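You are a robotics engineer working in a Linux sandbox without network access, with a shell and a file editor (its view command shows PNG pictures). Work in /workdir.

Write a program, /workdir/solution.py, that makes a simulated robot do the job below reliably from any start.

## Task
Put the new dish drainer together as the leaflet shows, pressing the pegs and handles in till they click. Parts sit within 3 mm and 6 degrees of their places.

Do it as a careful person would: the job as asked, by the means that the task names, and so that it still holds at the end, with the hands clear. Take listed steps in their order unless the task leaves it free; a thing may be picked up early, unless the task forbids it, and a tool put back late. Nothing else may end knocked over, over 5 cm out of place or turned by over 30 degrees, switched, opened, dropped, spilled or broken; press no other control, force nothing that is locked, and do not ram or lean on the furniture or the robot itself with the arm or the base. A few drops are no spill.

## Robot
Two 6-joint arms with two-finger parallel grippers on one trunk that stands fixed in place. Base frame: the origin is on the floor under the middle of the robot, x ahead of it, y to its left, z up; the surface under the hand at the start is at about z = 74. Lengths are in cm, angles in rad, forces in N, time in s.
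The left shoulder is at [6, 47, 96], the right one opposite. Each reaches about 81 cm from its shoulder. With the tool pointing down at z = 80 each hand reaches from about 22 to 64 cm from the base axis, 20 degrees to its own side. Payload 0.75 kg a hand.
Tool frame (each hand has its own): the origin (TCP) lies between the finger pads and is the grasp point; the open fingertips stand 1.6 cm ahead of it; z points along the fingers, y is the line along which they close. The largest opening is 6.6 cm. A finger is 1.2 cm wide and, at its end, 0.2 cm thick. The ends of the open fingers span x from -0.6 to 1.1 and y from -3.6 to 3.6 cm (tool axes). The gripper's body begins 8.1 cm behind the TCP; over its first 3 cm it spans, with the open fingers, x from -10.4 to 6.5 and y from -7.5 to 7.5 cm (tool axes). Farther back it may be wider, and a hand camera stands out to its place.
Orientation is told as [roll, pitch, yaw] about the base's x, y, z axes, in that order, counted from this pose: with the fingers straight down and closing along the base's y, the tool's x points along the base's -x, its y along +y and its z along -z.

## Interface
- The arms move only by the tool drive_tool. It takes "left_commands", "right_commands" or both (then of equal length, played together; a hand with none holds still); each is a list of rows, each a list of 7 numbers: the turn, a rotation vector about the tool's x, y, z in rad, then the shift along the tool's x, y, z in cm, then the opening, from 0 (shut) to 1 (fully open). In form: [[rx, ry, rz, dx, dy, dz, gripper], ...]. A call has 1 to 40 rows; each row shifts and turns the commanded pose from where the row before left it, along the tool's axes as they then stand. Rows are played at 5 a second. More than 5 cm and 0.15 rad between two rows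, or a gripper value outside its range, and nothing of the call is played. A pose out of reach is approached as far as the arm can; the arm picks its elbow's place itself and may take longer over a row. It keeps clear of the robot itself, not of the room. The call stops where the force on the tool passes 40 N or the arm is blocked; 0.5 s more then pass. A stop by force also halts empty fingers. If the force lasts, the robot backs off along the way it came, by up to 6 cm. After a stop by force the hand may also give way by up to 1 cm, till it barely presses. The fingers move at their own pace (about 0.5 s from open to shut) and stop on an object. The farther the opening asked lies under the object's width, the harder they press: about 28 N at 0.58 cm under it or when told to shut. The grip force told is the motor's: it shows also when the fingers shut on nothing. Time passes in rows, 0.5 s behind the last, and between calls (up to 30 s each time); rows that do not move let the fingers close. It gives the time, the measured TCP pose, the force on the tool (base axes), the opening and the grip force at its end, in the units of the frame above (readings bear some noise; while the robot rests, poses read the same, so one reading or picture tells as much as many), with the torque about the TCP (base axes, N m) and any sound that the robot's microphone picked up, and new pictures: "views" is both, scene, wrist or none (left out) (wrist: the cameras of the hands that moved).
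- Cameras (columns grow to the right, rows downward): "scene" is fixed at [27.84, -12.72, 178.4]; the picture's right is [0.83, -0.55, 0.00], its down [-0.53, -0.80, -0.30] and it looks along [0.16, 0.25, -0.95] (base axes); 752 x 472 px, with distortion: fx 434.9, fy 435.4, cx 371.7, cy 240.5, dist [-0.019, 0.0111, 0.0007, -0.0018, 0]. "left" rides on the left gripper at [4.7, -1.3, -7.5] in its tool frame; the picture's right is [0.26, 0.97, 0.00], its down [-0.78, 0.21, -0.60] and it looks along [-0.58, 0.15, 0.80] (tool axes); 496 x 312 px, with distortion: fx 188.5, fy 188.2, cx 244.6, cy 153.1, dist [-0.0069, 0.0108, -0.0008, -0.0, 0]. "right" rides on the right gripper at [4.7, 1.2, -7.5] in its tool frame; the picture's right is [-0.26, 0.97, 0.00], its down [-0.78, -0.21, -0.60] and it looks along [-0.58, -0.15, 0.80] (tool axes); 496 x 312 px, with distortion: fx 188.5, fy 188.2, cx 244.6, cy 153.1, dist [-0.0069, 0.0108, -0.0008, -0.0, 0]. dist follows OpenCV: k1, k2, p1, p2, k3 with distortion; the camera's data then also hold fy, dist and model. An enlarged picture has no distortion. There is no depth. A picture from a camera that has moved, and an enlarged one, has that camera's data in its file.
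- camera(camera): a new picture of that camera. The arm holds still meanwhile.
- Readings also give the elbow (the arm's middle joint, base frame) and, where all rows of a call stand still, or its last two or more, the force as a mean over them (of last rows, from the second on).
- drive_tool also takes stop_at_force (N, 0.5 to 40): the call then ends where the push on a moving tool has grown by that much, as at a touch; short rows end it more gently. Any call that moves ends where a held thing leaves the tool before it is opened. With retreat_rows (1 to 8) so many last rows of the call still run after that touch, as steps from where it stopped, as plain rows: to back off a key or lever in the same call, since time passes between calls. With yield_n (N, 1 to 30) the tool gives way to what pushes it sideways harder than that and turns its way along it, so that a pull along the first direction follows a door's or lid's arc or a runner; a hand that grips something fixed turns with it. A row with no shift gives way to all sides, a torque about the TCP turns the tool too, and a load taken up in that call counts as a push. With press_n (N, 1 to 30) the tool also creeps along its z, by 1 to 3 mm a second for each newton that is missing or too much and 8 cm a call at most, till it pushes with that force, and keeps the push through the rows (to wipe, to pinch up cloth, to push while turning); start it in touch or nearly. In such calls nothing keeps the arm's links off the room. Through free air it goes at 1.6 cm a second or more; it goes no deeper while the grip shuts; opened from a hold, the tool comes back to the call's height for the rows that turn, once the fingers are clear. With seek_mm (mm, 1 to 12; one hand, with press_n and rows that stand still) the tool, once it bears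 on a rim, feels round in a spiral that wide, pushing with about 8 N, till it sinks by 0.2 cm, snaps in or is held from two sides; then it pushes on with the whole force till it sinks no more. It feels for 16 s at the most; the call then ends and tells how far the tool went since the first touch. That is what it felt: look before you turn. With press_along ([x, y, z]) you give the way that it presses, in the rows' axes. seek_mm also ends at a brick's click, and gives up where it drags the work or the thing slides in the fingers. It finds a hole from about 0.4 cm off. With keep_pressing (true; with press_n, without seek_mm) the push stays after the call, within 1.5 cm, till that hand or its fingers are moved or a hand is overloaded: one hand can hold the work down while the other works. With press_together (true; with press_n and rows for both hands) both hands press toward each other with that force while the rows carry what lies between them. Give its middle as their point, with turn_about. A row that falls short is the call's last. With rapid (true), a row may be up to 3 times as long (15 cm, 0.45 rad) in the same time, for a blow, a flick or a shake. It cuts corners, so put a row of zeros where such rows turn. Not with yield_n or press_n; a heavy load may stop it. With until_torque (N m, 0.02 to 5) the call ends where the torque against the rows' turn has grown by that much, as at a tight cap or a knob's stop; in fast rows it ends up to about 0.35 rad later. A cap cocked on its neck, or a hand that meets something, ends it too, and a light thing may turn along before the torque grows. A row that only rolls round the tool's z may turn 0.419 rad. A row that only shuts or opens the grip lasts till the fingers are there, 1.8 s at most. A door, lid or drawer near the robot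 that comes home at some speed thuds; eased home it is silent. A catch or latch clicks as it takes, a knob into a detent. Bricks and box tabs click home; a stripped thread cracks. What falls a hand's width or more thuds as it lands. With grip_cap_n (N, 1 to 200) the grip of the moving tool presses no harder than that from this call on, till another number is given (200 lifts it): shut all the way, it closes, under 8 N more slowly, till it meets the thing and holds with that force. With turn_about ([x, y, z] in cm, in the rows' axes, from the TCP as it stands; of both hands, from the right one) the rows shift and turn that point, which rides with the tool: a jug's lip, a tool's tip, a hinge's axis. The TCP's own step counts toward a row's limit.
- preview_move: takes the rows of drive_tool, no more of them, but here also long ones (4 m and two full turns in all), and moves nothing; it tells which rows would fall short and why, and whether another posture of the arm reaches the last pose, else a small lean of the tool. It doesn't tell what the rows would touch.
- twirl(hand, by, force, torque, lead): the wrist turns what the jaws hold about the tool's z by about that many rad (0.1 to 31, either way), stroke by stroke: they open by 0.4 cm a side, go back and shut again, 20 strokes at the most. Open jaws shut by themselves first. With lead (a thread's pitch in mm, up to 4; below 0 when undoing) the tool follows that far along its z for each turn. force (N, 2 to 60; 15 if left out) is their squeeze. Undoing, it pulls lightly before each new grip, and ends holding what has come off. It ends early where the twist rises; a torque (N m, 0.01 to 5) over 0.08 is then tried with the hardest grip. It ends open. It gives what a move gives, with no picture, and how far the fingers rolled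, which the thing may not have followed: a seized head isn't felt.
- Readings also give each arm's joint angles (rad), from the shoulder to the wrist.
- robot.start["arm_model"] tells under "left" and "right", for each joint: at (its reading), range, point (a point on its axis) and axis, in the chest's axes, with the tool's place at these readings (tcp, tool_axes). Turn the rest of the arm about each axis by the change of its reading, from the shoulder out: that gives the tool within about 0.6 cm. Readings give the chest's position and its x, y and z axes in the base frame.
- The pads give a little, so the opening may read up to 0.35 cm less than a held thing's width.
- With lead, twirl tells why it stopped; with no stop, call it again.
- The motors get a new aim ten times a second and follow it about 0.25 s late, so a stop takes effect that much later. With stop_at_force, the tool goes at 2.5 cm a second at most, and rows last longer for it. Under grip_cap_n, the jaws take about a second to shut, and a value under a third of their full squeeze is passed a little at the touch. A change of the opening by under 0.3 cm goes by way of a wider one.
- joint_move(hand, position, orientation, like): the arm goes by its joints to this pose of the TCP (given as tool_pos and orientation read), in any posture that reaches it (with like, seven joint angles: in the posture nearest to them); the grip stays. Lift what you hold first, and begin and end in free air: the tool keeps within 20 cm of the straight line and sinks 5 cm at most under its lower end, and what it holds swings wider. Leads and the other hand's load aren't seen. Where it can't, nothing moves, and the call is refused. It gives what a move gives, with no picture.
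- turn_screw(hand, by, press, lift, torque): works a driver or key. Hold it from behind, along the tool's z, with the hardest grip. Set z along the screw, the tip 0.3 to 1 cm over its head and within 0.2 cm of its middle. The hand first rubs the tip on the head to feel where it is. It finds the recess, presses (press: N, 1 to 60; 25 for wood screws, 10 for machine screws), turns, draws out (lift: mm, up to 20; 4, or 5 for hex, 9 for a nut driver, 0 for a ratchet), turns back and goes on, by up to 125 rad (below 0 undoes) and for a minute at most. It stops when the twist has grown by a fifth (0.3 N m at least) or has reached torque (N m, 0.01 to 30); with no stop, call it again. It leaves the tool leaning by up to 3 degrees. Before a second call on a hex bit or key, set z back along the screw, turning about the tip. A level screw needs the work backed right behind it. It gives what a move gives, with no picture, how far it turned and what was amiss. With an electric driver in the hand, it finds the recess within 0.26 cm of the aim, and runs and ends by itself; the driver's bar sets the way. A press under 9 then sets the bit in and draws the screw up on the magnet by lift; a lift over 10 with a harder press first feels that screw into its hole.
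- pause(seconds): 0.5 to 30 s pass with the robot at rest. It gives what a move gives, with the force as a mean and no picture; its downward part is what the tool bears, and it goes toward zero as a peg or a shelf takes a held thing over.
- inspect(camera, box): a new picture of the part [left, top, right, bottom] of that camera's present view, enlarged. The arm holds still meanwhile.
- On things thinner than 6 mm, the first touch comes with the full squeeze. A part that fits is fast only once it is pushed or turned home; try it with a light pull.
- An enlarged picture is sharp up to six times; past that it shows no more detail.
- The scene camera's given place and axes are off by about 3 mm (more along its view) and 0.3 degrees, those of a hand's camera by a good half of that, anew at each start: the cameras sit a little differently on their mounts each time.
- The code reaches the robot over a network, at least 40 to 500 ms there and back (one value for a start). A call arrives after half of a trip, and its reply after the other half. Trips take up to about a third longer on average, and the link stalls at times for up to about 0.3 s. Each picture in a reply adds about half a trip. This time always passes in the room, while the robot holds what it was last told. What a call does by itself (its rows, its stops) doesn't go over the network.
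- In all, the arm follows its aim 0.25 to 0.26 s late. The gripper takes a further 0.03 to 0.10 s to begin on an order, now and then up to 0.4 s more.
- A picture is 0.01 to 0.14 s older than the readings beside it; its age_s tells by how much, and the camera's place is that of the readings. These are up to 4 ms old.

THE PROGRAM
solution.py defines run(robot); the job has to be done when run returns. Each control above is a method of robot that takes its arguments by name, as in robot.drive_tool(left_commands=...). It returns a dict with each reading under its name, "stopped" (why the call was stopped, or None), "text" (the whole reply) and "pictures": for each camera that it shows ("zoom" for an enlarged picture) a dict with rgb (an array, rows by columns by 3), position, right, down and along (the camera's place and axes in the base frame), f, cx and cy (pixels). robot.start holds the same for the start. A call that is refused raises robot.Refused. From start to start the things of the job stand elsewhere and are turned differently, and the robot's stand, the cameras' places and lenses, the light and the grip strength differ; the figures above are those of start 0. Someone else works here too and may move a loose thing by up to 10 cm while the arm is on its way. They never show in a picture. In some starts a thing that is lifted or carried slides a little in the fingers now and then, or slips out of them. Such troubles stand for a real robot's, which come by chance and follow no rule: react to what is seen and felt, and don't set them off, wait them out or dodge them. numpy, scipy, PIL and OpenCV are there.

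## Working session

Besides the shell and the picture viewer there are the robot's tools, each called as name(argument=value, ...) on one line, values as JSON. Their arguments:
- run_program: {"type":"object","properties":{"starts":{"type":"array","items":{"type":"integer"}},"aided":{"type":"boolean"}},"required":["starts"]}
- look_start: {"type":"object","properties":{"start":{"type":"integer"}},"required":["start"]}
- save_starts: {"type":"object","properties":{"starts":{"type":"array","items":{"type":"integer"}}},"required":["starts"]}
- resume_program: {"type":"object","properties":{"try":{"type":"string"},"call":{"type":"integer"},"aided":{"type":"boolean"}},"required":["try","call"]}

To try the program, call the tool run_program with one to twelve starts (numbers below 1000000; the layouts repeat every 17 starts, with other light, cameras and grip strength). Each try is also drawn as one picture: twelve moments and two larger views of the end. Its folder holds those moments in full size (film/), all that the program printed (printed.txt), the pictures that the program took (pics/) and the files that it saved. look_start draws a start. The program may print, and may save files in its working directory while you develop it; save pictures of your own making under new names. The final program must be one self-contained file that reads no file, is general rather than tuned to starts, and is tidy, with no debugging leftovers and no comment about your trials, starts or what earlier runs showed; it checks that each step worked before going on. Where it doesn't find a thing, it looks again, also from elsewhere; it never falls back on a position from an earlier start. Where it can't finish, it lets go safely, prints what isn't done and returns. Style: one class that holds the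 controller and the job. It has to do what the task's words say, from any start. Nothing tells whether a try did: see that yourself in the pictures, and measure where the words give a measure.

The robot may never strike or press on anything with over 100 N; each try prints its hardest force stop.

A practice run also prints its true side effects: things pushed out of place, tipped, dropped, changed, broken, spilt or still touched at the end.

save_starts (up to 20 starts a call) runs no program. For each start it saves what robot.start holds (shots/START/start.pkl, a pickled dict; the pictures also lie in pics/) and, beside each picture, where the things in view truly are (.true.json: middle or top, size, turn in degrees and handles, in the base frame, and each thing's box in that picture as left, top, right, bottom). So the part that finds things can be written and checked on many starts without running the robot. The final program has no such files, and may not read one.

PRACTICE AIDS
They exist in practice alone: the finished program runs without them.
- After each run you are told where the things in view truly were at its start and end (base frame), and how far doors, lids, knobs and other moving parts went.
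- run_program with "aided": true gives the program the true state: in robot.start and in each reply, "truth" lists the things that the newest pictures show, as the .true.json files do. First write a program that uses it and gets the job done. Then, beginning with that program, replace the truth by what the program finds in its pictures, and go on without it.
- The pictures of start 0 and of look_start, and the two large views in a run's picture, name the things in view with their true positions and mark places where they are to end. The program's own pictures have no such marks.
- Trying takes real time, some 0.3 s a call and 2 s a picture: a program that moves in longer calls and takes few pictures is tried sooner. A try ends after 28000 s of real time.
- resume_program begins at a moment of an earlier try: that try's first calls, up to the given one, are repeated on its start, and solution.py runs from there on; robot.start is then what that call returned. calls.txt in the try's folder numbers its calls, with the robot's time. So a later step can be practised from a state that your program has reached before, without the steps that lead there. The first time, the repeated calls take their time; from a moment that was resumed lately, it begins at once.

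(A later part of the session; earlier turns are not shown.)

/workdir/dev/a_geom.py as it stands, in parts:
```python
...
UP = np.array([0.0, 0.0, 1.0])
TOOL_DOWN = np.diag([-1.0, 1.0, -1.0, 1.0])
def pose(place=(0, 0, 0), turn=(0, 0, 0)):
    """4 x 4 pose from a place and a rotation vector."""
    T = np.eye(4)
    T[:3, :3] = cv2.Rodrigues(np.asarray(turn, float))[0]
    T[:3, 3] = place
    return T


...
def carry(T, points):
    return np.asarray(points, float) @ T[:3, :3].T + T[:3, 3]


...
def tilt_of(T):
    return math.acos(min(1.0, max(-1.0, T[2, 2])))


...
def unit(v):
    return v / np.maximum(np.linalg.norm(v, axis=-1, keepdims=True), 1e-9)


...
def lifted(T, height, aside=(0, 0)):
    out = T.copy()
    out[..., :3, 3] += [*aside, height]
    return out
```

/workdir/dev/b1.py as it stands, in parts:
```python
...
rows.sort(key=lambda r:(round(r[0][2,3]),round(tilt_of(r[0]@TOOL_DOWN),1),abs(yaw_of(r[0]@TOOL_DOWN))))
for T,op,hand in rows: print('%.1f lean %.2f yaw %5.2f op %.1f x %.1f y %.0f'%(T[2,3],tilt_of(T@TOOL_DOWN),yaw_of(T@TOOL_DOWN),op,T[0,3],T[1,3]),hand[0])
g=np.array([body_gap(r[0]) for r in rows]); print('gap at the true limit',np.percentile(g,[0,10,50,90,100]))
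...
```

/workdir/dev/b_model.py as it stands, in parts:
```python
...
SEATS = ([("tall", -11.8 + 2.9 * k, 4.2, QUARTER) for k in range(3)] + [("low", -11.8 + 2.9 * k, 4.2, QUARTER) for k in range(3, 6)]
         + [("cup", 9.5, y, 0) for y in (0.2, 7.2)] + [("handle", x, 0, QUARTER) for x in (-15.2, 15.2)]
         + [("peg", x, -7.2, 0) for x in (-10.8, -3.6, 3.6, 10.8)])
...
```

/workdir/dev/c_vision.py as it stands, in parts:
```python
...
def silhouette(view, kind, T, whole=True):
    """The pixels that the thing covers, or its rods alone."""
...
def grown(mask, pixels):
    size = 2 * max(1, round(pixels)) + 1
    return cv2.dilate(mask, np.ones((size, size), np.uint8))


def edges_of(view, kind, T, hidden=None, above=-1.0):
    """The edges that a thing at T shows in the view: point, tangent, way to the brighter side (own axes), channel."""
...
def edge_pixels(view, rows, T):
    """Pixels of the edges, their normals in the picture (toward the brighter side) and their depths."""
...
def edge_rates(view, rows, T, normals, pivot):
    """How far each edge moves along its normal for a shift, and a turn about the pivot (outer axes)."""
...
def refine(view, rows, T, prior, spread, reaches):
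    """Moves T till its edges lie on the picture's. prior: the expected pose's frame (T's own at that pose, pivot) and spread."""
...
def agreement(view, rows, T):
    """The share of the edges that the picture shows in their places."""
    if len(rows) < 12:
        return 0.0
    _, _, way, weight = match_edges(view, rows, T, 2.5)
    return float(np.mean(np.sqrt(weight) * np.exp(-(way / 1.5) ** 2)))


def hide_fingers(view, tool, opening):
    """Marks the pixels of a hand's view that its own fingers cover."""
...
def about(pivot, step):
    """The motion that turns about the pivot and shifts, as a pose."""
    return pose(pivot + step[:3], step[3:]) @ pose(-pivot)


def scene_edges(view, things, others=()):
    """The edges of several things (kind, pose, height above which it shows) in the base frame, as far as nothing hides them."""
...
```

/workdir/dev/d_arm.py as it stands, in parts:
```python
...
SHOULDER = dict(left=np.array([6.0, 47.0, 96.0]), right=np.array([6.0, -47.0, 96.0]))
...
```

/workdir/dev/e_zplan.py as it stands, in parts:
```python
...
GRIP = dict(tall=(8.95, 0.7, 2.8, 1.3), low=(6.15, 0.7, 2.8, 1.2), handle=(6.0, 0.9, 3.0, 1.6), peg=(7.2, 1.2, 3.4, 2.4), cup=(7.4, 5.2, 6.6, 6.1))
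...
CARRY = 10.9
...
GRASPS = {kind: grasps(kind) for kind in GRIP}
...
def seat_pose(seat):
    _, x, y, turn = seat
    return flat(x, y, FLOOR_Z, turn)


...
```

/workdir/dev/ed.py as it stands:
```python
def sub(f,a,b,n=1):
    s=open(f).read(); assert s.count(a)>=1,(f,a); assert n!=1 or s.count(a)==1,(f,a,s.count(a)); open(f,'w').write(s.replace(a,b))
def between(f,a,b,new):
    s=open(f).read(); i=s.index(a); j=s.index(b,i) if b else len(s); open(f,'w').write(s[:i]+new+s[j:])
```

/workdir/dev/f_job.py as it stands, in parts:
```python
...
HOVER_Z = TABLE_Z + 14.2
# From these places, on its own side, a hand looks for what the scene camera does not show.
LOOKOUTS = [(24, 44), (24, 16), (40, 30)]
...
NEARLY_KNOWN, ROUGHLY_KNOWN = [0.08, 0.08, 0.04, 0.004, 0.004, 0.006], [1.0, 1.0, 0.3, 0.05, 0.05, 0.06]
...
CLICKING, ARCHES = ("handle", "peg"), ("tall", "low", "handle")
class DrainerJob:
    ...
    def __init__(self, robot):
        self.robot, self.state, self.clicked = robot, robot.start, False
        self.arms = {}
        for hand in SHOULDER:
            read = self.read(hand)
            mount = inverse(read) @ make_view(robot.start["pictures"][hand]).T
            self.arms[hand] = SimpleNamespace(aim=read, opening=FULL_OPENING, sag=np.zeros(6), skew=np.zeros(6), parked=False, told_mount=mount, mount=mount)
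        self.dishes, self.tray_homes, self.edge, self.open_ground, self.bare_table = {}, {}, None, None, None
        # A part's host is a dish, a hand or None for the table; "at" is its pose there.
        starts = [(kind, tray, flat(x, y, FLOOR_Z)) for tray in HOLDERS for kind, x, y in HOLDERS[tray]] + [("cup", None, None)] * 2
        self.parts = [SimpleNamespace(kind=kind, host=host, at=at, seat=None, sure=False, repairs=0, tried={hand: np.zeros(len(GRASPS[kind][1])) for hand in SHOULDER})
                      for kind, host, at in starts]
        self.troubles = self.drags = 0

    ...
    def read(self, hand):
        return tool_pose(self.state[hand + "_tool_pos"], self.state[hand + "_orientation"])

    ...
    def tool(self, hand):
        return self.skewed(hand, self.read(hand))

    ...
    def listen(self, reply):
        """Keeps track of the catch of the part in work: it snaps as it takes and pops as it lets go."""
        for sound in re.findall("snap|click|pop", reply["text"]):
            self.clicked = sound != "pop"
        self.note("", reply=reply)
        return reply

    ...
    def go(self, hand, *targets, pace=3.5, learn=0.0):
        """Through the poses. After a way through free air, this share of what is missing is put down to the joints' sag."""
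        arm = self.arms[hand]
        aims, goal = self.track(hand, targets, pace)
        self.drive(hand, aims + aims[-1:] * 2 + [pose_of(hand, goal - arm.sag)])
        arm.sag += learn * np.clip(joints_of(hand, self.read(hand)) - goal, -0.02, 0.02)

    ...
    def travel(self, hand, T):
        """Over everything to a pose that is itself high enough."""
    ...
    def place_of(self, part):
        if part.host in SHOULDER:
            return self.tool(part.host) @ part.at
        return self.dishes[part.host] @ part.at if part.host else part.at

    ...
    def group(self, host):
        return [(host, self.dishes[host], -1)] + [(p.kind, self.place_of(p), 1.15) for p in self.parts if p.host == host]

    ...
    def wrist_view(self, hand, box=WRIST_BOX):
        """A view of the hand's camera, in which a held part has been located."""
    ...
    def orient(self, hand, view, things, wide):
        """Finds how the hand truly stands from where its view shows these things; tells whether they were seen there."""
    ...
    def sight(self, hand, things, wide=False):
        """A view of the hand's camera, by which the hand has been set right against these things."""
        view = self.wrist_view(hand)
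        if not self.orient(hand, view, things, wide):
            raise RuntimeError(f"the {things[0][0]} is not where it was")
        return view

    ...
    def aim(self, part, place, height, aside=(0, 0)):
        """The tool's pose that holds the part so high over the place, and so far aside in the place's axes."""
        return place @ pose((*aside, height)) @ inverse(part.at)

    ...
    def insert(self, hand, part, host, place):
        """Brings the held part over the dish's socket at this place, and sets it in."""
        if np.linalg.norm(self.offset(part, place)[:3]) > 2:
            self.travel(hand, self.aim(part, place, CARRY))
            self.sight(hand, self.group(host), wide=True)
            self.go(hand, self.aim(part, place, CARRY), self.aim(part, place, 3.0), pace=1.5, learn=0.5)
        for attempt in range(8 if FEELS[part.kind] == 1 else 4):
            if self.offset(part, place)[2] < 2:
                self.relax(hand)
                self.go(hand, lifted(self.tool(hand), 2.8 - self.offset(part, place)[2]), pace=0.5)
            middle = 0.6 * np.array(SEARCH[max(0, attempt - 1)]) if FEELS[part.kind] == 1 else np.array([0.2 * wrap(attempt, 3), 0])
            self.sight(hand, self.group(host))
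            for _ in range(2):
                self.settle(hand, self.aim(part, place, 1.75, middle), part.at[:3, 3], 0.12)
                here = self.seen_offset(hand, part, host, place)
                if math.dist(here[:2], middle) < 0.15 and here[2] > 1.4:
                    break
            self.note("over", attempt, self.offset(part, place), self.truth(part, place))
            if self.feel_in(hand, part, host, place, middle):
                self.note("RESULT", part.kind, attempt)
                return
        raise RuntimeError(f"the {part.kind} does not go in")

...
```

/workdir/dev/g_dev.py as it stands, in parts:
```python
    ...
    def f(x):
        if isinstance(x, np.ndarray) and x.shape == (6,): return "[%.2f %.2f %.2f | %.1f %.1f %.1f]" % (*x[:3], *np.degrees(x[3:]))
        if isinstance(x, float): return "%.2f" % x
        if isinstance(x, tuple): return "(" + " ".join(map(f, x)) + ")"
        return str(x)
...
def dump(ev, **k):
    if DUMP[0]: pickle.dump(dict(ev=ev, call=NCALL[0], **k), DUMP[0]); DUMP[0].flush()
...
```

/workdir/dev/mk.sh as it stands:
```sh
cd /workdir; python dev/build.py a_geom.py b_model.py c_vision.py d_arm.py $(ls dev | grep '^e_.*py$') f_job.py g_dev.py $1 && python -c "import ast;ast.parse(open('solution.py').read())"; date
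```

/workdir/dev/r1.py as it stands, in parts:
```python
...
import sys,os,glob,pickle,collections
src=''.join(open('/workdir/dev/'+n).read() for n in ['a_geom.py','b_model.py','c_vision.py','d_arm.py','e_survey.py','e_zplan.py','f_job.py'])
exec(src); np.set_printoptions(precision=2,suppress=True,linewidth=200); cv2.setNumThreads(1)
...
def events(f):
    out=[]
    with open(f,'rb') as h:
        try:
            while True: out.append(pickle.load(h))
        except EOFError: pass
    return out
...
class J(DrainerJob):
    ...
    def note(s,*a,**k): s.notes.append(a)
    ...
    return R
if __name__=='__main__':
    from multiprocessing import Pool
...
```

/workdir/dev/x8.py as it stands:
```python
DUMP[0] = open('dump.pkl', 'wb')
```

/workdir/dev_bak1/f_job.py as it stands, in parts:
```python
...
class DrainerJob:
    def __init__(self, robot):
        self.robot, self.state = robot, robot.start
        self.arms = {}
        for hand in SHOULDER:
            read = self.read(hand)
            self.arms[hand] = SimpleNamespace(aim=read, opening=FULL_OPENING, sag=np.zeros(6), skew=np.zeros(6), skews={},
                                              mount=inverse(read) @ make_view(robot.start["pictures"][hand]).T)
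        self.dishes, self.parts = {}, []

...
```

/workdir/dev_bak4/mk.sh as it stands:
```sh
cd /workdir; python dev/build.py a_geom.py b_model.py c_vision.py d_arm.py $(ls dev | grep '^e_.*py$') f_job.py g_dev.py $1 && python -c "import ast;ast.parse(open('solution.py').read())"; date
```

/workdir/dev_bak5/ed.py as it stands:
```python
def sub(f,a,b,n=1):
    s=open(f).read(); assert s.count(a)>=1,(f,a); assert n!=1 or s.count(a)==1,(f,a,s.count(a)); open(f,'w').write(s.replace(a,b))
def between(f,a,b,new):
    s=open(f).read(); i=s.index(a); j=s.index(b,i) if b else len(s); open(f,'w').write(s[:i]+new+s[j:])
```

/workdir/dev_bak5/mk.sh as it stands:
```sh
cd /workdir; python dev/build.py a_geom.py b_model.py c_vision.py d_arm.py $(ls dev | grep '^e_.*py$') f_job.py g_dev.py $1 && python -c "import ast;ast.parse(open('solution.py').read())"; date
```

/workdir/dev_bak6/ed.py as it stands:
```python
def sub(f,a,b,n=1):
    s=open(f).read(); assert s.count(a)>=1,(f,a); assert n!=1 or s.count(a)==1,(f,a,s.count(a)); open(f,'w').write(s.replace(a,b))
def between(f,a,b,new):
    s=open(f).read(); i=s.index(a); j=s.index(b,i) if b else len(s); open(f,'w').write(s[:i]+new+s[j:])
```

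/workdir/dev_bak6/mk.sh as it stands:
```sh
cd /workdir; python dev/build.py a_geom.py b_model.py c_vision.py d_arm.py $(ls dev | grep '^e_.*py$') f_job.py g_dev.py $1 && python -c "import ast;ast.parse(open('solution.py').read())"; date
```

```bash
cd /workdir; grep -n "TROUBLE\|FIT\|PLAN\|hand base\|END" runs/030_start38/log.txt | tail -50 | cut -c1-220
```

```text
109:241/107 hand base 0.70 [-0.43 -0.09 -0.13 | -1.5 0.9 0.8] #27
112:244/109 hand base 0.69 [-0.42 -0.13 -0.14 | -1.5 0.9 0.9] #28
118:248/112 hand base 0.67 [-0.39 -0.13 -0.14 | -1.4 0.9 0.9] #29
122:253/115 hand base 0.65 [-0.38 -0.14 -0.13 | -1.4 0.9 0.8] #30
127:259/119 hand base 0.69 [-0.38 -0.20 -0.13 | -1.3 0.8 0.8] #31
129:259/119 FIT (low 2.70 4.20 1.57) left 0.06 0.00 
138:280/130 hand base 0.72 [-0.28 -0.12 -0.02 | -2.0 0.7 -0.0] #35
140:284/132 hand base 0.69 [-0.27 -0.19 -0.08 | -1.8 0.7 0.3] #36
144:289/135 hand base 0.69 [-0.26 -0.20 -0.08 | -1.8 0.7 0.3] #37
150:294/138 hand base 0.68 [-0.19 -0.18 -0.07 | -1.7 0.6 0.5] #38
154:298/141 hand base 0.67 [-0.19 -0.19 -0.06 | -1.7 0.7 0.5] #39
159:305/145 hand base 0.70 [-0.22 -0.19 -0.06 | -1.7 0.6 0.3] #40
161:305/145 FIT (low -0.20 4.20 1.57) left 0.00 0.00 
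170:327/156 hand base 0.70 [-0.22 -0.18 -0.03 | -1.8 0.7 0.2] #44
172:331/158 hand base 0.69 [-0.21 -0.20 -0.06 | -1.7 0.7 0.5] #45
175:334/160 hand base 0.68 [-0.20 -0.23 -0.05 | -1.5 0.6 0.5] #46
181:339/163 hand base 0.69 [-0.19 -0.24 -0.05 | -1.4 0.6 0.6] #47
185:344/166 hand base 0.69 [-0.18 -0.25 -0.06 | -1.3 0.6 0.6] #48
190:351/170 hand base 0.67 [-0.21 -0.26 -0.05 | -1.6 0.6 0.3] #49
192:351/170 FIT (low -3.10 4.20 1.57) left 0.69 0.23 
201:373/181 hand base 0.73 [-0.16 -0.05 -0.13 | -1.9 1.5 0.6] #53
203:377/183 hand base 0.65 [-0.22 -0.02 -0.11 | -1.7 1.6 1.0] #54
207:382/186 hand base 0.63 [-0.20 -0.05 -0.11 | -1.7 1.6 1.1] #55
213:387/189 hand base 0.60 [-0.21 -0.08 -0.11 | -1.6 1.5 1.1] #56
217:392/192 hand base 0.61 [-0.22 -0.08 -0.14 | -1.5 1.5 1.1] #57
222:398/196 hand base 0.71 [-0.19 -0.09 -0.13 | -1.7 1.4 0.8] #58
224:398/196 FIT (cup 9.50 0.20 0) right 1.01 0.50 
232:432/208 hand base 0.75 [-0.27 -0.07 -0.04 | -0.2 -0.8 2.1] #62
234:436/210 hand base 0.72 [-0.33 -0.13 -0.05 | -0.4 -0.9 1.9] #63
237:439/212 hand base 0.70 [-0.36 -0.13 -0.06 | -0.4 -0.9 1.8] #64
244:448/217 hand base 0.72 [-0.24 -0.06 -0.05 | -0.4 -1.0 1.7] #65
249:454/221 hand base 0.64 [-0.27 0.08 -0.06 | -0.3 -1.4 1.8] #66
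251:454/221 FIT (cup 9.50 7.20 0) right 4.10 0.64 
259:479/232 hand base 0.00 [0.18 -0.77 0.24 | 1.5 -2.5 1.1] #70
260:479/232 TROUBLE the base is not where it was 
266:495/236 hand base 0.00 [0.18 -0.77 0.24 | 1.5 -2.5 1.1] #72
267:495/236 TROUBLE the base is not where it was 
282:534/252 PLAN 24.53 5014 cup7 handle9 (left [-10.55  -8.88] 0 [48.54 10.73] -2.43) handle8 (left [-11.05  -8.88] 0 [44.79  8.23] -2.43) peg13 peg12 peg11 peg10 
283:534/252 FIT (cup 9.50 7.20 0) right 4.78 0.64 
291:568/263 hand base 0.00 [0.19 -0.77 0.24 | 1.7 -2.5 1.1] #77
292:568/263 TROUBLE the base is not where it was 
298:583/267 hand base 0.00 [0.19 -0.77 0.24 | 1.7 -2.5 1.1] #79
299:583/267 TROUBLE the base is not where it was 
314:623/283 PLAN 24.54 5014 cup7 handle9 (left [-10.55  -8.88] 0 [48.54 10.73] -2.43) handle8 (left [-11.05  -8.88] 0 [44.79  8.23] -2.43) peg13 peg12 peg11 peg10 
315:623/283 FIT (cup 9.50 7.20 0) right 5.48 0.64 
323:654/294 hand base 0.00 [0.19 -0.77 0.22 | 1.7 -2.5 0.9] #84
324:654/294 TROUBLE the base is not where it was 
330:669/298 hand base 0.00 [0.19 -0.77 0.22 | 1.7 -2.5 0.9] #86
331:669/298 TROUBLE the base is not where it was 
337:698/310 END 7 VERDICT [('cup', np.float64(7.04), 0.05, 0), ('handle', np.float64(50.74), -0.05, 0), ('handle', np.float64(28.15), -0.05, 0), ('peg', np.float64(36.29), -0.0, 0), ('peg', np.float64(29.75), -0.0, 0), (
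```

View /workdir/runs/030_start38/v070.jpg

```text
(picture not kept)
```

```bash
cd /workdir; grep -h "hand base" runs/030*/log.txt | awk '{print $4}' | sort -n | awk '{a[NR]=$1} END {print NR, a[1],a[int(NR*0.01)],a[int(NR*0.02)],a[int(NR*0.05)],a[int(NR*0.1)],a[int(NR*0.5)]}'; for d in runs/030*; do awk -v d=$d '/FIT/{f=$0} /hand base/{if ($4<0.5) print d, f, "::", $1, $4}' $d/log.txt; done | cut -c1-160; grep -h FIT runs/030*/log.txt runs/029*/log.txt | awk '{print $3, $NF}' | sort | uniq -c
```

```text
921 0.00 0.41 0.51 0.55 0.59 0.67
runs/030_start38 454/221 FIT (cup 9.50 7.20 0) right 4.10 0.64  :: 479/232 0.00
runs/030_start38 454/221 FIT (cup 9.50 7.20 0) right 4.10 0.64  :: 495/236 0.00
runs/030_start38 534/252 FIT (cup 9.50 7.20 0) right 4.78 0.64  :: 568/263 0.00
runs/030_start38 534/252 FIT (cup 9.50 7.20 0) right 4.78 0.64  :: 583/267 0.00
runs/030_start38 623/283 FIT (cup 9.50 7.20 0) right 5.48 0.64  :: 654/294 0.00
runs/030_start38 623/283 FIT (cup 9.50 7.20 0) right 5.48 0.64  :: 669/298 0.00
runs/030_start41 340/154 FIT (low -0.20 4.20 1.57) left 0.00 0.00  :: 368/167 0.46
runs/030_start41 835/392 FIT (peg 3.60 -7.20 0) right 1.00 0.36  :: 863/406 0.49
runs/030_start43 680/328 FIT (handle 15.20 0 1.57) right 1.35 0.36  :: 710/344 0.43
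runs/030_start43 680/328 FIT (handle 15.20 0 1.57) right 1.35 0.36  :: 717/348 0.41
runs/030_start45  :: 93/25 0.32
runs/030_start52 577/251 FIT (handle 15.20 0 1.57) right 1.18 0.20  :: 606/264 0.49
runs/030_start56 622/267 FIT (handle 15.20 0 1.57) right 1.12 0.20  :: 653/282 0.45
runs/030_start56 622/267 FIT (handle 15.20 0 1.57) right 1.12 0.20  :: 663/287 0.37
runs/030_start56 821/359 FIT (peg 10.80 -7.20 0) right 0.52 0.36  :: 852/373 0.49
     10 (cup 0.00
     14 (cup 0.20
     11 (cup 0.36
      8 (cup 0.50
      4 (cup 0.64
     19 (handle 0.20
     23 (handle 0.36
      5 (handle 0.50
     23 (low 0.00
     15 (low 0.12
     11 (low 0.20
     15 (low 0.23
      1 (low 0.36
      2 (low 0.38
     19 (peg 0.00
     35 (peg 0.20
     19 (peg 0.36
      5 (peg 0.50
      3 (peg 0.64
     41 (tall 0.00
     21 (tall 0.20
      5 (tall 0.36
      3 (tall 0.38
      1 (tall 0.50
      1 (tall 0.51
```

```bash
cd /workdir; grep -l "left the tool\|slipped" runs/*/log.txt; for f in $(grep -l "left the tool\|slipped" runs/*/log.txt); do echo == $f; grep -m1 -B8 -A4 "left the tool\|slipped" $f | cut -c1-260; done
```

```text
runs/029_start42/log.txt
runs/029_start52/log.txt
runs/030_start45/log.txt
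== runs/029_start42/log.txt
892/372 settle [-0.08  0.06 -0.33] 
894/373 settle [-0.04 -0.18 -0.46] 
896/374 settle [-0.07 -0.08  0.01] 
899/375 settle [-0.03  0.22  0.41] 
901/376 settle [0.04 0.04 0.06] 
903/377 grip 1.18 27.50 
910/380 held 0.55 [0.09 -0.01 -0.03 | 0.2 0.7 -0.0] 0.59 [0.10 0.01 0.09 | -0.2 1.9 0.0] 
910/380 hand base 0.66 [-0.52 0.14 -0.03 | -0.5 -0.1 -3.6] #93
   TEXT stopped in row 10 (right hand): the held thing left the tool; the commanded pose is now the measured one
914/381 TROUBLE the right arm was stopped: stopped in row 10 (right hand): the held thing left the tool; the commanded pose is now the measured one 
923/384 survey base 0.64 [45.45  4.14] -16.74 
923/384 survey hoop_tray 0.66 [50.29 41.41] -0.20 
923/384 survey peg_tray 0.52 [ 64.5  -28.15] -36.55 
== runs/029_start52/log.txt
353/150 touch [-0.46  0.19] [-1.24 0.34 1.34 | 0.0 -0.2 0.1] TRUE d [-0.67  0.13] z 0.7 yaw 1 tilt 8 base [43.7, 0.4] -110.0 
356/152 TROUBLE the tall does not go in 
365/155 survey base 0.50 [43.52  1.04] -110.45 
365/155 survey hoop_tray 0.68 [57.52 32.2 ] 2.67 
365/155 survey peg_tray 0.69 [ 60.08 -31.45] -3.38 
365/156 survey cup 0.60 [ 37.29 -35.5   74.  ] 13.11 
365/157 survey cup 0.57 [ 38.38 -25.98  74.  ] 3.11 
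365/157 view #28
   TEXT heard: thud / stopped in row 27 (left hand): the held thing left the tool; the commanded pose is now the measured one
382/158 TROUBLE the left arm was stopped: stopped in row 27 (left hand): the held thing left the tool; the commanded pose is now the measured one 
389/160 survey base 0.49 [43.52  1.04] -110.44 
389/160 survey hoop_tray 0.68 [57.52 32.19] 2.67 
389/160 survey peg_tray 0.69 [ 60.08 -31.45] -3.38 
== runs/030_start45/log.txt
13/7 PLAN 9.80 5694 (right [ 3.35 -8.88] 0 [39.02 -0.14] 4.42) tall0 tall1 tall2 low5 low4 low3 cup7 (right [-3.35 -8.88] 0 [41.52 -5.14] -25.58) cup6 handle9 handle8 peg10 peg11 peg12 peg13 
13/7 ASIDE right 0.00 [29.25 -6.82] [ 43.  -55.5] 
44/9 hand cup 0.79 [0.29 0.92 0.14 | 1.1 -2.2 -6.6] #1
47/11 hand cup 0.63 [0.30 0.94 0.17 | 1.2 -2.3 -6.6] #2
50/12 settle [-0.05 -0.1  -0.05] 
53/13 settle [ 0.02  0.01 -0.1 ] 
55/14 grip 5.13 21.80 
55/15 held 0.73 [0.05 -0.00 -0.09 | -2.1 -0.3 0.1] 
   TEXT 17 stopped in row 20 (right hand): the held thing left the tool; the commanded pose is now the measured one
64/17 TROUBLE the right arm was stopped: stopped in row 20 (right hand): the held thing left the tool; the commanded pose is now the measured one 
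70/19 survey base 0.62 [49.01 -3.89] -85.58 
70/19 survey hoop_tray 0.66 [47.68 27.39] 1.37 
70/19 survey peg_tray 0.71 [ 45.68 -35.9 ] 0.51 
```

```bash
cd /workdir/dev; cat > v1.py <<'E'
src=''.join(open('/workdir/dev/'+n).read() for n in ['a_geom.py','b_model.py','c_vision.py','d_arm.py','e_survey.py','e_zplan.py','f_job.py'])
exec(src); np.set_printoptions(precision=2,suppress=True,linewidth=200)
import time
M=np.eye(4); M[:3,:3]=Rotation.from_matrix(np.column_stack([[-0.26,0.97,0],[-0.78,-0.21,-0.6],[-0.58,-0.15,0.8]])).as_matrix(); M[:3,3]=4.7,1.2,-7.5
z=496/316
def vis(seat,G,h,back=0):
    P=seat_pose(seat)@pose((0,0,h)); tool=P@G
    d=unit(tool[:2,0])*back; P=lifted(P,0,d); tool=lifted(tool,0,d)
    v=SimpleNamespace(T=tool@M,f=188.5*z,centre=(np.array([244.6,153.1])-[90,0])*z,hidden=np.zeros((312,496),np.uint8),fingers=None)
    v.hidden|=grown(silhouette(v,seat[0],P),2); hide_fingers(v,tool,GRIP[seat[0]][1])
    rows=edges_of(v,'base',np.eye(4))
    if len(rows)<3: return 0,9
    _,n,_=edge_pixels(v,rows,np.eye(4)); piv=seat_pose(seat)[:3,3]+UP
    J=edge_rates(v,rows,np.eye(4),n,tool[:3,3]); C=np.linalg.inv(J.T@J/2.5**2/0.7**2+np.diag(1/np.square(ROUGHLY_KNOWN)))
    a=piv-tool[:3,3]; A=np.hstack([np.eye(3),-np.cross(np.eye(3),a)]); S=A@C@A.T
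    return len(rows),math.sqrt(S[0,0]+S[1,1])
if __name__=='__main__':
  for seat in [SEATS[i] for i in (0,5,6,7,8,9,10,11,13)]:
    print(seat)
    poses,st=GRASPS[seat[0]]
    for s in range(len(st)):
        if abs(poses[s,0][2,1])>0.05: continue
        print('  lean %.2f'%tilt_of(poses[s,0]@TOOL_DOWN),' | '.join('%4d %.2f,%4d'%(*vis(seat,G,1.75),vis(seat,G,CARRY)[0]) for G in poses[s][::3 if seat[0]=='peg' else 1]))
E
time python v1.py
```

```text
('tall', -11.8, 4.2, 1.5707963267948966)
  lean 0.00  841 0.02,1238 |  654 0.02, 949
  lean 0.20  884 0.02,1068 |  619 0.02, 861
  lean 0.36  827 0.02, 806 |  674 0.02, 711
  lean 0.50  763 0.03, 593 |  678 0.02, 486
  lean 0.64  641 0.03, 362 |  733 0.02, 366
('low', 2.6999999999999993, 4.2, 1.5707963267948966)
  lean 0.00  705 0.01,1295 |  789 0.01,1493
  lean 0.20  691 0.01,1044 |  862 0.01,1445
  lean 0.36  721 0.01, 819 |  951 0.01,1352
  lean 0.50  742 0.01, 566 | 1006 0.01,1198
  lean 0.64  737 0.01, 306 | 1032 0.01, 940
('cup', 9.5, 0.2, 0)
  lean 0.00  273 0.02, 320 |  345 0.02, 763 |  291 0.02, 375 |  538 0.01,1028
  lean 0.20  302 0.01, 305 |  441 0.01, 849 |  279 0.02, 359 |  481 0.01, 814
  lean 0.36  285 0.02, 252 |  521 0.01, 695 |  314 0.02, 359 |  467 0.01, 649
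  lean 0.50  258 0.02, 176 |  587 0.02, 503 |  327 0.02, 387 |  459 0.02, 455
  lean 0.64  267 0.02,  98 |  598 0.02, 265 |  338 0.02, 380 |  417 0.02, 270
('cup', 9.5, 7.2, 0)
  lean 0.00  270 0.02, 365 |  415 0.01, 645 |  180 0.02, 341 |  414 0.02, 893
  lean 0.20  245 0.02, 355 |  364 0.01, 375 |  197 0.02, 319 |  494 0.01,1137
  lean 0.36  282 0.02, 316 |  322 0.01, 157 |  212 0.02, 402 |  583 0.01,1121
  lean 0.50  302 0.02, 287 |  262 0.02,  64 |  225 0.02, 432 |  679 0.02,1039
  lean 0.64  299 0.03, 213 |  203 0.02,  18 |  278 0.03, 482 |  687 0.02, 845
('handle', -15.2, 0, 1.5707963267948966)
  lean 0.20  473 0.02,1178 |  274 0.02, 444
  lean 0.36  567 0.03,1199 |  302 0.03, 320
  lean 0.50  656 0.03,1070 |  311 0.04, 258
  lean 0.64  807 0.03, 872 |  342 0.04, 200
('handle', 15.2, 0, 1.5707963267948966)
  lean 0.20  291 0.02, 708 |  321 0.02, 721
  lean 0.36  329 0.03, 619 |  365 0.02, 577
  lean 0.50  363 0.04, 481 |  403 0.02, 490
  lean 0.64  445 0.04, 291 |  460 0.02, 413
('peg', -10.8, -7.2, 0)
  lean 0.00  380 0.02, 961 |  297 0.02, 804 |  456 0.02, 936 |  223 0.02, 416
  lean 0.20  439 0.02,1038 |  301 0.02,1154 |  478 0.02, 788 |  227 0.02, 263
  lean 0.36  525 0.02,1033 |  458 0.02,1383 |  497 0.02, 553 |  224 0.02, 134
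  lean 0.50  594 0.02,1057 |  706 0.02,1398 |  473 0.02, 365 |  176 0.02,  73
  lean 0.64  694 0.03,1063 |  985 0.02,1297 |  408 0.02, 205 |  138 0.04,  19
('peg', -3.6, -7.2, 0)
  lean 0.00  372 0.02, 849 |  366 0.02, 920 |  532 0.02,1041 |  297 0.02, 629
  lean 0.20  425 0.02, 851 |  467 0.01,1312 |  582 0.02,1093 |  255 0.02, 394
  lean 0.36  456 0.02, 815 |  654 0.01,1509 |  659 0.02,1047 |  272 0.02, 242
  lean 0.50  542 0.02, 775 |  885 0.01,1538 |  679 0.02, 867 |  240 0.02, 121
  lean 0.64  603 0.03, 679 | 1170 0.01,1367 |  650 0.02, 709 |  209 0.06,  59
('peg', 10.8, -7.2, 0)
  lean 0.00  296 0.02, 565 |  174 0.02, 747 |  406 0.01, 735 |  304 0.01, 653
  lean 0.20  355 0.02, 436 |  320 0.02,1121 |  411 0.02, 888 |  220 0.02, 336
  lean 0.36  358 0.02, 282 |  482 0.02,1332 |  463 0.02,1024 |  219 0.03, 275
  lean 0.50  353 0.02, 128 |  681 0.02,1321 |  547 0.02,1181 |  217 0.02, 140
  lean 0.64  302 0.03,  35 |  946 0.02,1009 |  638 0.02,1343 |  197 0.03,  65
real	0m5.816s
user	0m5.642s
sys	0m0.168s
```

```bash
cd /workdir; awk -F'[/ ]' '{if ($1 ~ /^[0-9]+$/) c=$2; if (c>=222 && c<=245) print}' runs/030_start48/log.txt | sed 's/ base \[.*\] [-0-9.]*$//' | cut -c1-170 | head -40
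```

```text
469/222 hand cup 0.74 [0.47 -0.37 0.05 | -2.6 0.5 2.1] #64
472/223 settle [-0.05  0.05 -0.06] 
474/224 settle [ 0.08  0.17 -0.04] 
476/225 grip 5.09 27.10 
476/226 held 0.69 [-0.02 0.02 -0.03 | -0.1 0.3 -0.2] 
485/229 held 0.68 [0.01 0.02 0.01 | -0.0 -0.1 0.1] 
485/229 hand base 0.64 [0.74 -0.47 -0.24 | -4.4 1.6 0.3] #65
489/231 held 0.63 [0.00 0.03 0.02 | 0.2 -0.0 0.0] 
489/231 hand base 0.52 [0.59 -0.48 -0.24 | -4.5 1.8 0.7] #66
492/232 settle [ 0.02 -0.18 -0.07] 
494/233 settle [-0.03 -0.02 -0.06] 
494/234 held 0.63 [0.00 0.04 0.03 | 0.3 -0.1 0.0] 
494/234 hand base 0.55 [0.60 -0.47 -0.25 | -4.5 1.8 1.2] #67
494/234 seen [0.01 -0.01 1.68 | 0.3 0.0 0.5] TRUE d [ 0.55 -0.25] z 1.8 yaw 0 tilt 1 base [37.8, 4.8] -100.0 
494/234 over 0 [0.01 -0.01 1.68 | 0.3 0.0 0.5] TRUE d [ 0.55 -0.25] z 1.8 yaw 0 tilt 1 base [37.8, 4.8] -100.0 
497/235 down [-0.25 0.14 1.34 | 0.2 0.5 -0.2] TRUE d [ 0.31 -0.09] z 1.3 yaw -1 tilt 1 base [37.8, 4.8] -100.0 
499/236 touch [0. 0.] [0.24 0.01 1.28 | -0.1 -0.6 0.0] TRUE d [ 0.74 -0.22] z 1.3 yaw -1 tilt 1 base [37.8, 4.8] -100.0 
501/237 touch [0.   0.22] [-0.21 0.32 1.24 | 0.1 -0.3 -0.0] TRUE d [0.38 0.13] z 1.2 yaw -1 tilt 1 base [37.8, 4.8] -100.0 
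504/238 touch [ 0.   -0.22] [-0.09 0.17 1.23 | 0.4 0.1 -0.1] TRUE d [ 0.41 -0.07] z 1.2 yaw -1 tilt 1 base [37.8, 4.8] -100.0 
506/239 touch [ 0.2  -0.13] [0.07 -0.10 1.23 | 0.1 0.1 -0.2] TRUE d [ 0.66 -0.33] z 1.2 yaw -1 tilt 1 base [37.8, 4.8] -100.0 
508/240 touch [0.23 0.11] [0.12 -0.10 1.23 | 0.1 0.1 -0.1] TRUE d [ 0.76 -0.31] z 1.2 yaw -1 tilt 1 base [37.8, 4.8] -100.0 
510/241 touch [0.04 0.27] [0.06 -0.04 1.24 | -0.2 -0.1 0.2] TRUE d [ 0.64 -0.23] z 1.2 yaw -1 tilt 1 base [37.8, 4.8] -100.0 
511/242 touch [-0.22  0.19] [-0.14 0.19 1.18 | 0.0 -0.2 0.2] TRUE d [ 0.41 -0.07] z 1.2 yaw -1 tilt 2 base [37.8, 4.8] -100.0 
513/243 touch [-0.3  -0.09] [-0.13 0.16 1.18 | 0.1 -0.1 -0.0] TRUE d [ 0.51 -0.05] z 1.2 yaw -1 tilt 2 base [37.8, 4.8] -100.0 
516/244 touch [-0.09 -0.31] [-0.02 -0.03 1.27 | 0.1 0.2 -0.6] TRUE d [ 0.64 -0.23] z 1.3 yaw -1 tilt 1 base [37.8, 4.8] -100.0 
518/245 touch [ 0.23 -0.26] [0.20 -0.23 1.29 | 0.1 0.0 -0.5] TRUE d [ 0.78 -0.41] z 1.3 yaw -1 tilt 1 base [37.8, 4.8] -100.0 
```

View /workdir/runs/030_start48/v067.jpg

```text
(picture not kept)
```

```bash
cd /workdir; awk -F'[/ ]' '{if ($1 ~ /^[0-9]+$/) c=$2; if (c>=252 && c<=285) print}' runs/030_start48/log.txt | sed 's/ base \[.*\] [-0-9.]*$//' | grep -v "touch\|settle" | cut -c1-170 | head -30; grep mount runs/030_start48/log.txt
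```

```text
537/256 held 0.34 [0.00 -0.07 0.04 | -1.1 -0.0 -0.2] 0.66 [-0.00 -0.02 -0.00 | 0.1 -4.4 -0.2] 
537/256 hand base 0.55 [0.68 -0.61 -0.27 | -4.8 1.6 1.3] #68
540/258 held 0.65 [-0.00 -0.00 -0.00 | 0.2 0.0 -0.1] 0.65 [-0.00 -0.00 -0.00 | 0.3 0.1 -0.2] 
540/258 hand base 0.69 [0.32 -0.76 -0.43 | -3.6 0.7 0.8] #69
540/258 seen [0.39 -0.07 1.50 | -0.4 1.2 -0.6] TRUE d [ 0.63 -0.13] z 1.6 yaw -1 tilt 1 base [37.6, 4.8] -100.0 
544/260 held 0.65 [0.00 -0.00 -0.00 | -0.0 0.0 -0.1] 0.66 [0.00 -0.00 -0.00 | 0.0 0.0 -0.1] 
544/260 hand base 0.71 [0.31 -0.79 -0.42 | -3.6 0.7 0.8] #70
544/260 seen [0.21 -0.06 1.51 | -0.3 0.2 -0.5] TRUE d [ 0.31 -0.09] z 1.8 yaw 0 tilt 1 base [37.6, 4.8] -100.0 
544/260 over 1 [0.21 -0.06 1.51 | -0.3 0.2 -0.5] TRUE d [ 0.31 -0.09] z 1.8 yaw 0 tilt 1 base [37.6, 4.8] -100.0 
547/261 down [0.09 0.20 1.06 | 0.5 0.1 -0.0] TRUE d [0.18 0.09] z 1.2 yaw 0 tilt 0 base [37.6, 4.8] -100.0 
567/272 push 4 [0.12 -0.12 -0.09 | 0.2 -0.5 -0.2] TRUE d [-0.11  0.03] z 0.1 yaw 1 tilt 1 base [37.5, 4.6] -101.0 
567/273 held 0.66 [-0.00 0.01 0.03 | -0.5 -0.1 -0.1] 0.65 [-0.00 0.02 0.02 | -0.0 -0.5 -0.2] 
567/273 hand base 0.61 [0.48 -0.86 -0.42 | -3.6 0.6 0.9] #71
567/273 seen [-0.01 -0.00 -0.05 | -0.2 -0.4 -0.2] TRUE d [-0.11  0.03] z 0.1 yaw 1 tilt 1 base [37.5, 4.6] -101.0 
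567/273 RESULT cup 1 
571/275 opened [-0.01 0.03 -0.01 | -0.1 -0.1 -0.1] 6.09 
574/276 risen [0.07 -0.16 5.99 | -0.1 -0.5 0.1] 
574/277 hand base 0.78 [0.60 -0.87 -0.38 | -3.6 0.6 0.8] #72
574/277 CHECK cup 0.85 [0.02 0.00 -0.07 | 0.2 0.1 0.1] 0.86 TRUE d [-0.11  0.03] z 0.0 yaw 1 tilt 0 base [37.5, 4.6] -101.0 #73
574/277 FIT (cup 9.50 0.20 0) right 0.00 0.00 
580/279 hand cup 0.83 [0.22 -0.71 0.04 | -2.4 0.1 2.6] #74
582/281 hand cup 0.75 [0.30 -0.64 0.04 | -2.4 0.0 2.7] #75
591/285 grip 5.10 26.80 
0/1 mount left 0.82 [ 0.1   0.14 -0.07] 
0/2 mount right 0.92 [ 0.31 -0.21  0.06] 
```

```bash
cd /workdir/dev; cat > v2.py <<'E'
import sys; sys.argv=sys.argv[:1]
__name__='x'
exec(open('r1.py').read())
from multiprocessing import Pool
import time
def one(f):
    out=[]; j=J(); view=None
    for e in events(f):
        if e['ev']=='view':
            hand=e['hand']; j.arms[hand]=SimpleNamespace(skew=e['skew'],mount=e['mount'],told_mount=e['told']); j.e=e; j.state[hand+'_opening']=e['opening']; last=e
        elif e['ev']=='orient':
            p=last['part']; j.parts=[SimpleNamespace(host=hand,home=(None,None),**p)] if p else []
            try: view=j.wrist_view(hand)
            except RuntimeError: continue
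            j.notes=[]; t0=time.time(); ok=j.orient(hand,view,e['things'],e['wide']); t1=time.time()-t0
            if not ok: continue
            s0=j.notes[-1][2]; frame=pose(view.tool[:3,3]); rows=scene_edges(view,e['things']); still=np.eye(4); best=(agreement(view,rows,still),still); s1=best[0]
            for r in (7,14):
                for a in np.arange(8)*math.pi/4:
                    w=view.T[:3,:3]@[math.cos(a),math.sin(a),0]*r/view.f
                    E=refine(view,rows,about(view.T[:3,3],np.r_[0,0,0,w]),(still,frame),ROUGHLY_KNOWN,(5,4,3,2,2))
                    s=agreement(view,rows,E)
                    if s>best[0]: best=(s,E)
            pt=view.tool[:3,3].copy(); pt[2]=75.5
            out.append((f.split('/')[-2],e['call'],e['things'][0][0],e['wide'],p and p['kind'],round(s0,2),round(s1,2),round(best[0],2),np.round(carry(best[1],pt)-pt,2),round(t1,2)))
    return out
import __main__; __main__.one=one; one.__module__='__main__'
R=sum(Pool(2).map(one,sorted(glob.glob('/workdir/runs/030*/dump.pkl')),1),[])
pickle.dump(R,open('/tmp/v2.pkl','wb'))
print(len(R),np.mean([r[-1] for r in R]))
for r in R:
    if r[7]>r[6]+0.03 and np.linalg.norm(r[8][:2])>0.15: print(*r)
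E
time timeout 570 python v2.py
```

```text
real	9m30.017s
user	0m1.049s
sys	0m0.147s
```

```bash
cd /workdir; pkill -f v2.py; cp -r dev dev_bak7; cd dev; grep -n "clicked" f_job.py | cut -c1-190
```

```text
32:        self.robot, self.state, self.clicked = robot, robot.start, False
72:            self.clicked = sound != "pop"
385:            part.home, part.hand, part.goal, part.rounds, self.clicked = (part.host, part.at), hand, None, 0, False
438:            if part.kind in ARCHES and not self.clicked:
442:            if self.clicked or here[2] < level or self.one_end_in(part, here):
478:            if not self.clicked and (part.kind != "peg" or force > 9):
487:        return self.clicked or (np.abs(self.offset(part, place)[:3]) < (1.5, 0.4, 0.75)).all()
490:        """Sets a part that has clicked upright under a light push; tells whether its catch holds."""
492:            if self.clicked:
495:        return self.clicked
540:                     and (self.clicked or part.kind not in CLICKING))
597:            high = self.offset(part, place)[2] > 0.35 and not self.clicked
```

```bash
cd /workdir/dev; cat > /tmp/e.py <<'E'
from ed import *
f='f_job.py'
sub(f,'self.robot, self.state, self.clicked = robot, robot.start, False','self.robot, self.state = robot, robot.start')
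sub(f,'''        self.parts = [SimpleNamespace(kind=kind, host=host, at=at, seat=None, sure=False, repairs=0, tried={hand: np.zeros(len(GRASPS[kind][1])) for hand in SHOULDER})
                      for kind, host, at in starts]''','''        self.parts = [SimpleNamespace(kind=kind, host=host, at=at, seat=None, clicked=False, sure=False, repairs=0,
                                      tried={hand: np.zeros(len(GRASPS[kind][1])) for hand in SHOULDER}) for kind, host, at in starts]''')
between(f,'        """Keeps track of the catch of','        self.note("", reply','''        """Keeps track of the catches, which snap as they take and pop as they let go. A sound is put down to the part nearest to a hand."""
        for sound in re.findall("snap|click|pop", reply["text"]):
            parts = [p for p in self.parts if p.kind in CLICKING and p.host in ("base", *SHOULDER) and p.clicked == (sound == "pop")]
            if parts:
                part = min(parts, key=lambda p: min(math.dist(self.place_of(p)[:2, 3], self.tool(hand)[:2, 3]) for hand in SHOULDER))
                part.clicked, part.sure = not part.clicked, False
''')
sub(f,'part.home, part.hand, part.goal, part.rounds, self.clicked = (part.host, part.at), hand, None, 0, False','part.home, part.hand, part.goal, part.rounds = (part.host, part.at), hand, None, 0')
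sub(f,'self.clicked','part.clicked',0)
sub(f,'''            self.travel(hand, self.aim(part, place, CARRY))
            self.sight(hand, self.group(host), wide=True)
''','''            high = self.aim(part, place, CARRY)
            self.travel(hand, lifted(high, 0, -STAND_BACK * high[:2, 2]))
            self.sight(hand, self.group(host), wide=True)
''')
sub(f,'''# From these places, on its own''','''# A leaning hand stands back by this much times its lean to have the socket in view from high up.
STAND_BACK = 12.0
# From these places, on its own''')
E
python /tmp/e.py 2>&1 || (cp /tmp/e.py ./e_tmp.txt; echo fail); grep -n "clicked" f_job.py | wc -l; cat >> v1.py <<'E'
  print('backed off')
  for seat in [SEATS[i] for i in (0,6,7,8,9,10,13)]:
    poses,st=GRASPS[seat[0]]
    print(seat,[min(vis(seat,G,CARRY,12*math.sin(tilt_of(G@TOOL_DOWN)))[0] for G in poses[s]) for s in range(len(st)) if abs(poses[s,0][2,1])<0.05])
E
python v1.py | tail -8
```

```text
Traceback (most recent call last):
  File "/tmp/e.py", line 1, in <module>
    from ed import *
ModuleNotFoundError: No module named 'ed'
fail
12
backed off
('tall', -11.8, 4.2, 1.5707963267948966) [949, 975, 1034, 1007, 890]
('cup', 9.5, 0.2, 0) [320, 328, 294, 250, 202]
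('cup', 9.5, 7.2, 0) [341, 326, 307, 301, 272]
('handle', -15.2, 0, 1.5707963267948966) [630, 642, 616, 543]
('handle', 15.2, 0, 1.5707963267948966) [811, 884, 915, 873]
('peg', -10.8, -7.2, 0) [416, 363, 297, 245, 190]
('peg', 10.8, -7.2, 0) [440, 373, 302, 233, 166]
```

```bash
cd /workdir/dev; rm -f e_tmp.txt; sed -i 's/STAND_BACK = 12.0/STAND_BACK = 14.0/' /tmp/e.py; python - < /tmp/e.py; grep -n "self.clicked" *.py | head; sh mk.sh x8.py; python lint.py; sed -i 's/Pool(2)/Pool(1)/' v2.py; (nohup nice python v2.py > /tmp/v2.txt 2>&1 &) ; df -h /workdir | tail -1; du -sh /workdir/runs
```

```text
e2.py:21:        self.robot, self.state, self.clicked = robot, robot.start, False
e2.py:42:            self.clicked = sound != "pop"
e2.py:121:            part.home, part.rounds, self.clicked = (part.host, part.at), 0, False
e2.py:164:            if part.kind == "handle" and not self.clicked:
e2.py:172:            if self.clicked or here[2] < level:
e2.py:206:            if self.clicked:
e2.py:209:        return self.clicked
e2.py:229:                      or (part.kind in CLICKING and not self.clicked))
e3.py:120:            if part.kind in ARCHES and not self.clicked:
e3.py:124:            if self.clicked or here[2] < level or self.one_end_in(part, here):
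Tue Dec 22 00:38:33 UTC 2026
unused T0 in register
unused globals {'true_survey', '_'}
unused methods {'__init__'}
unread attrs set()
unknown attrs set()
/dev/vda        252G  3.8G   78G   5% /
2.3G	/workdir/runs
```

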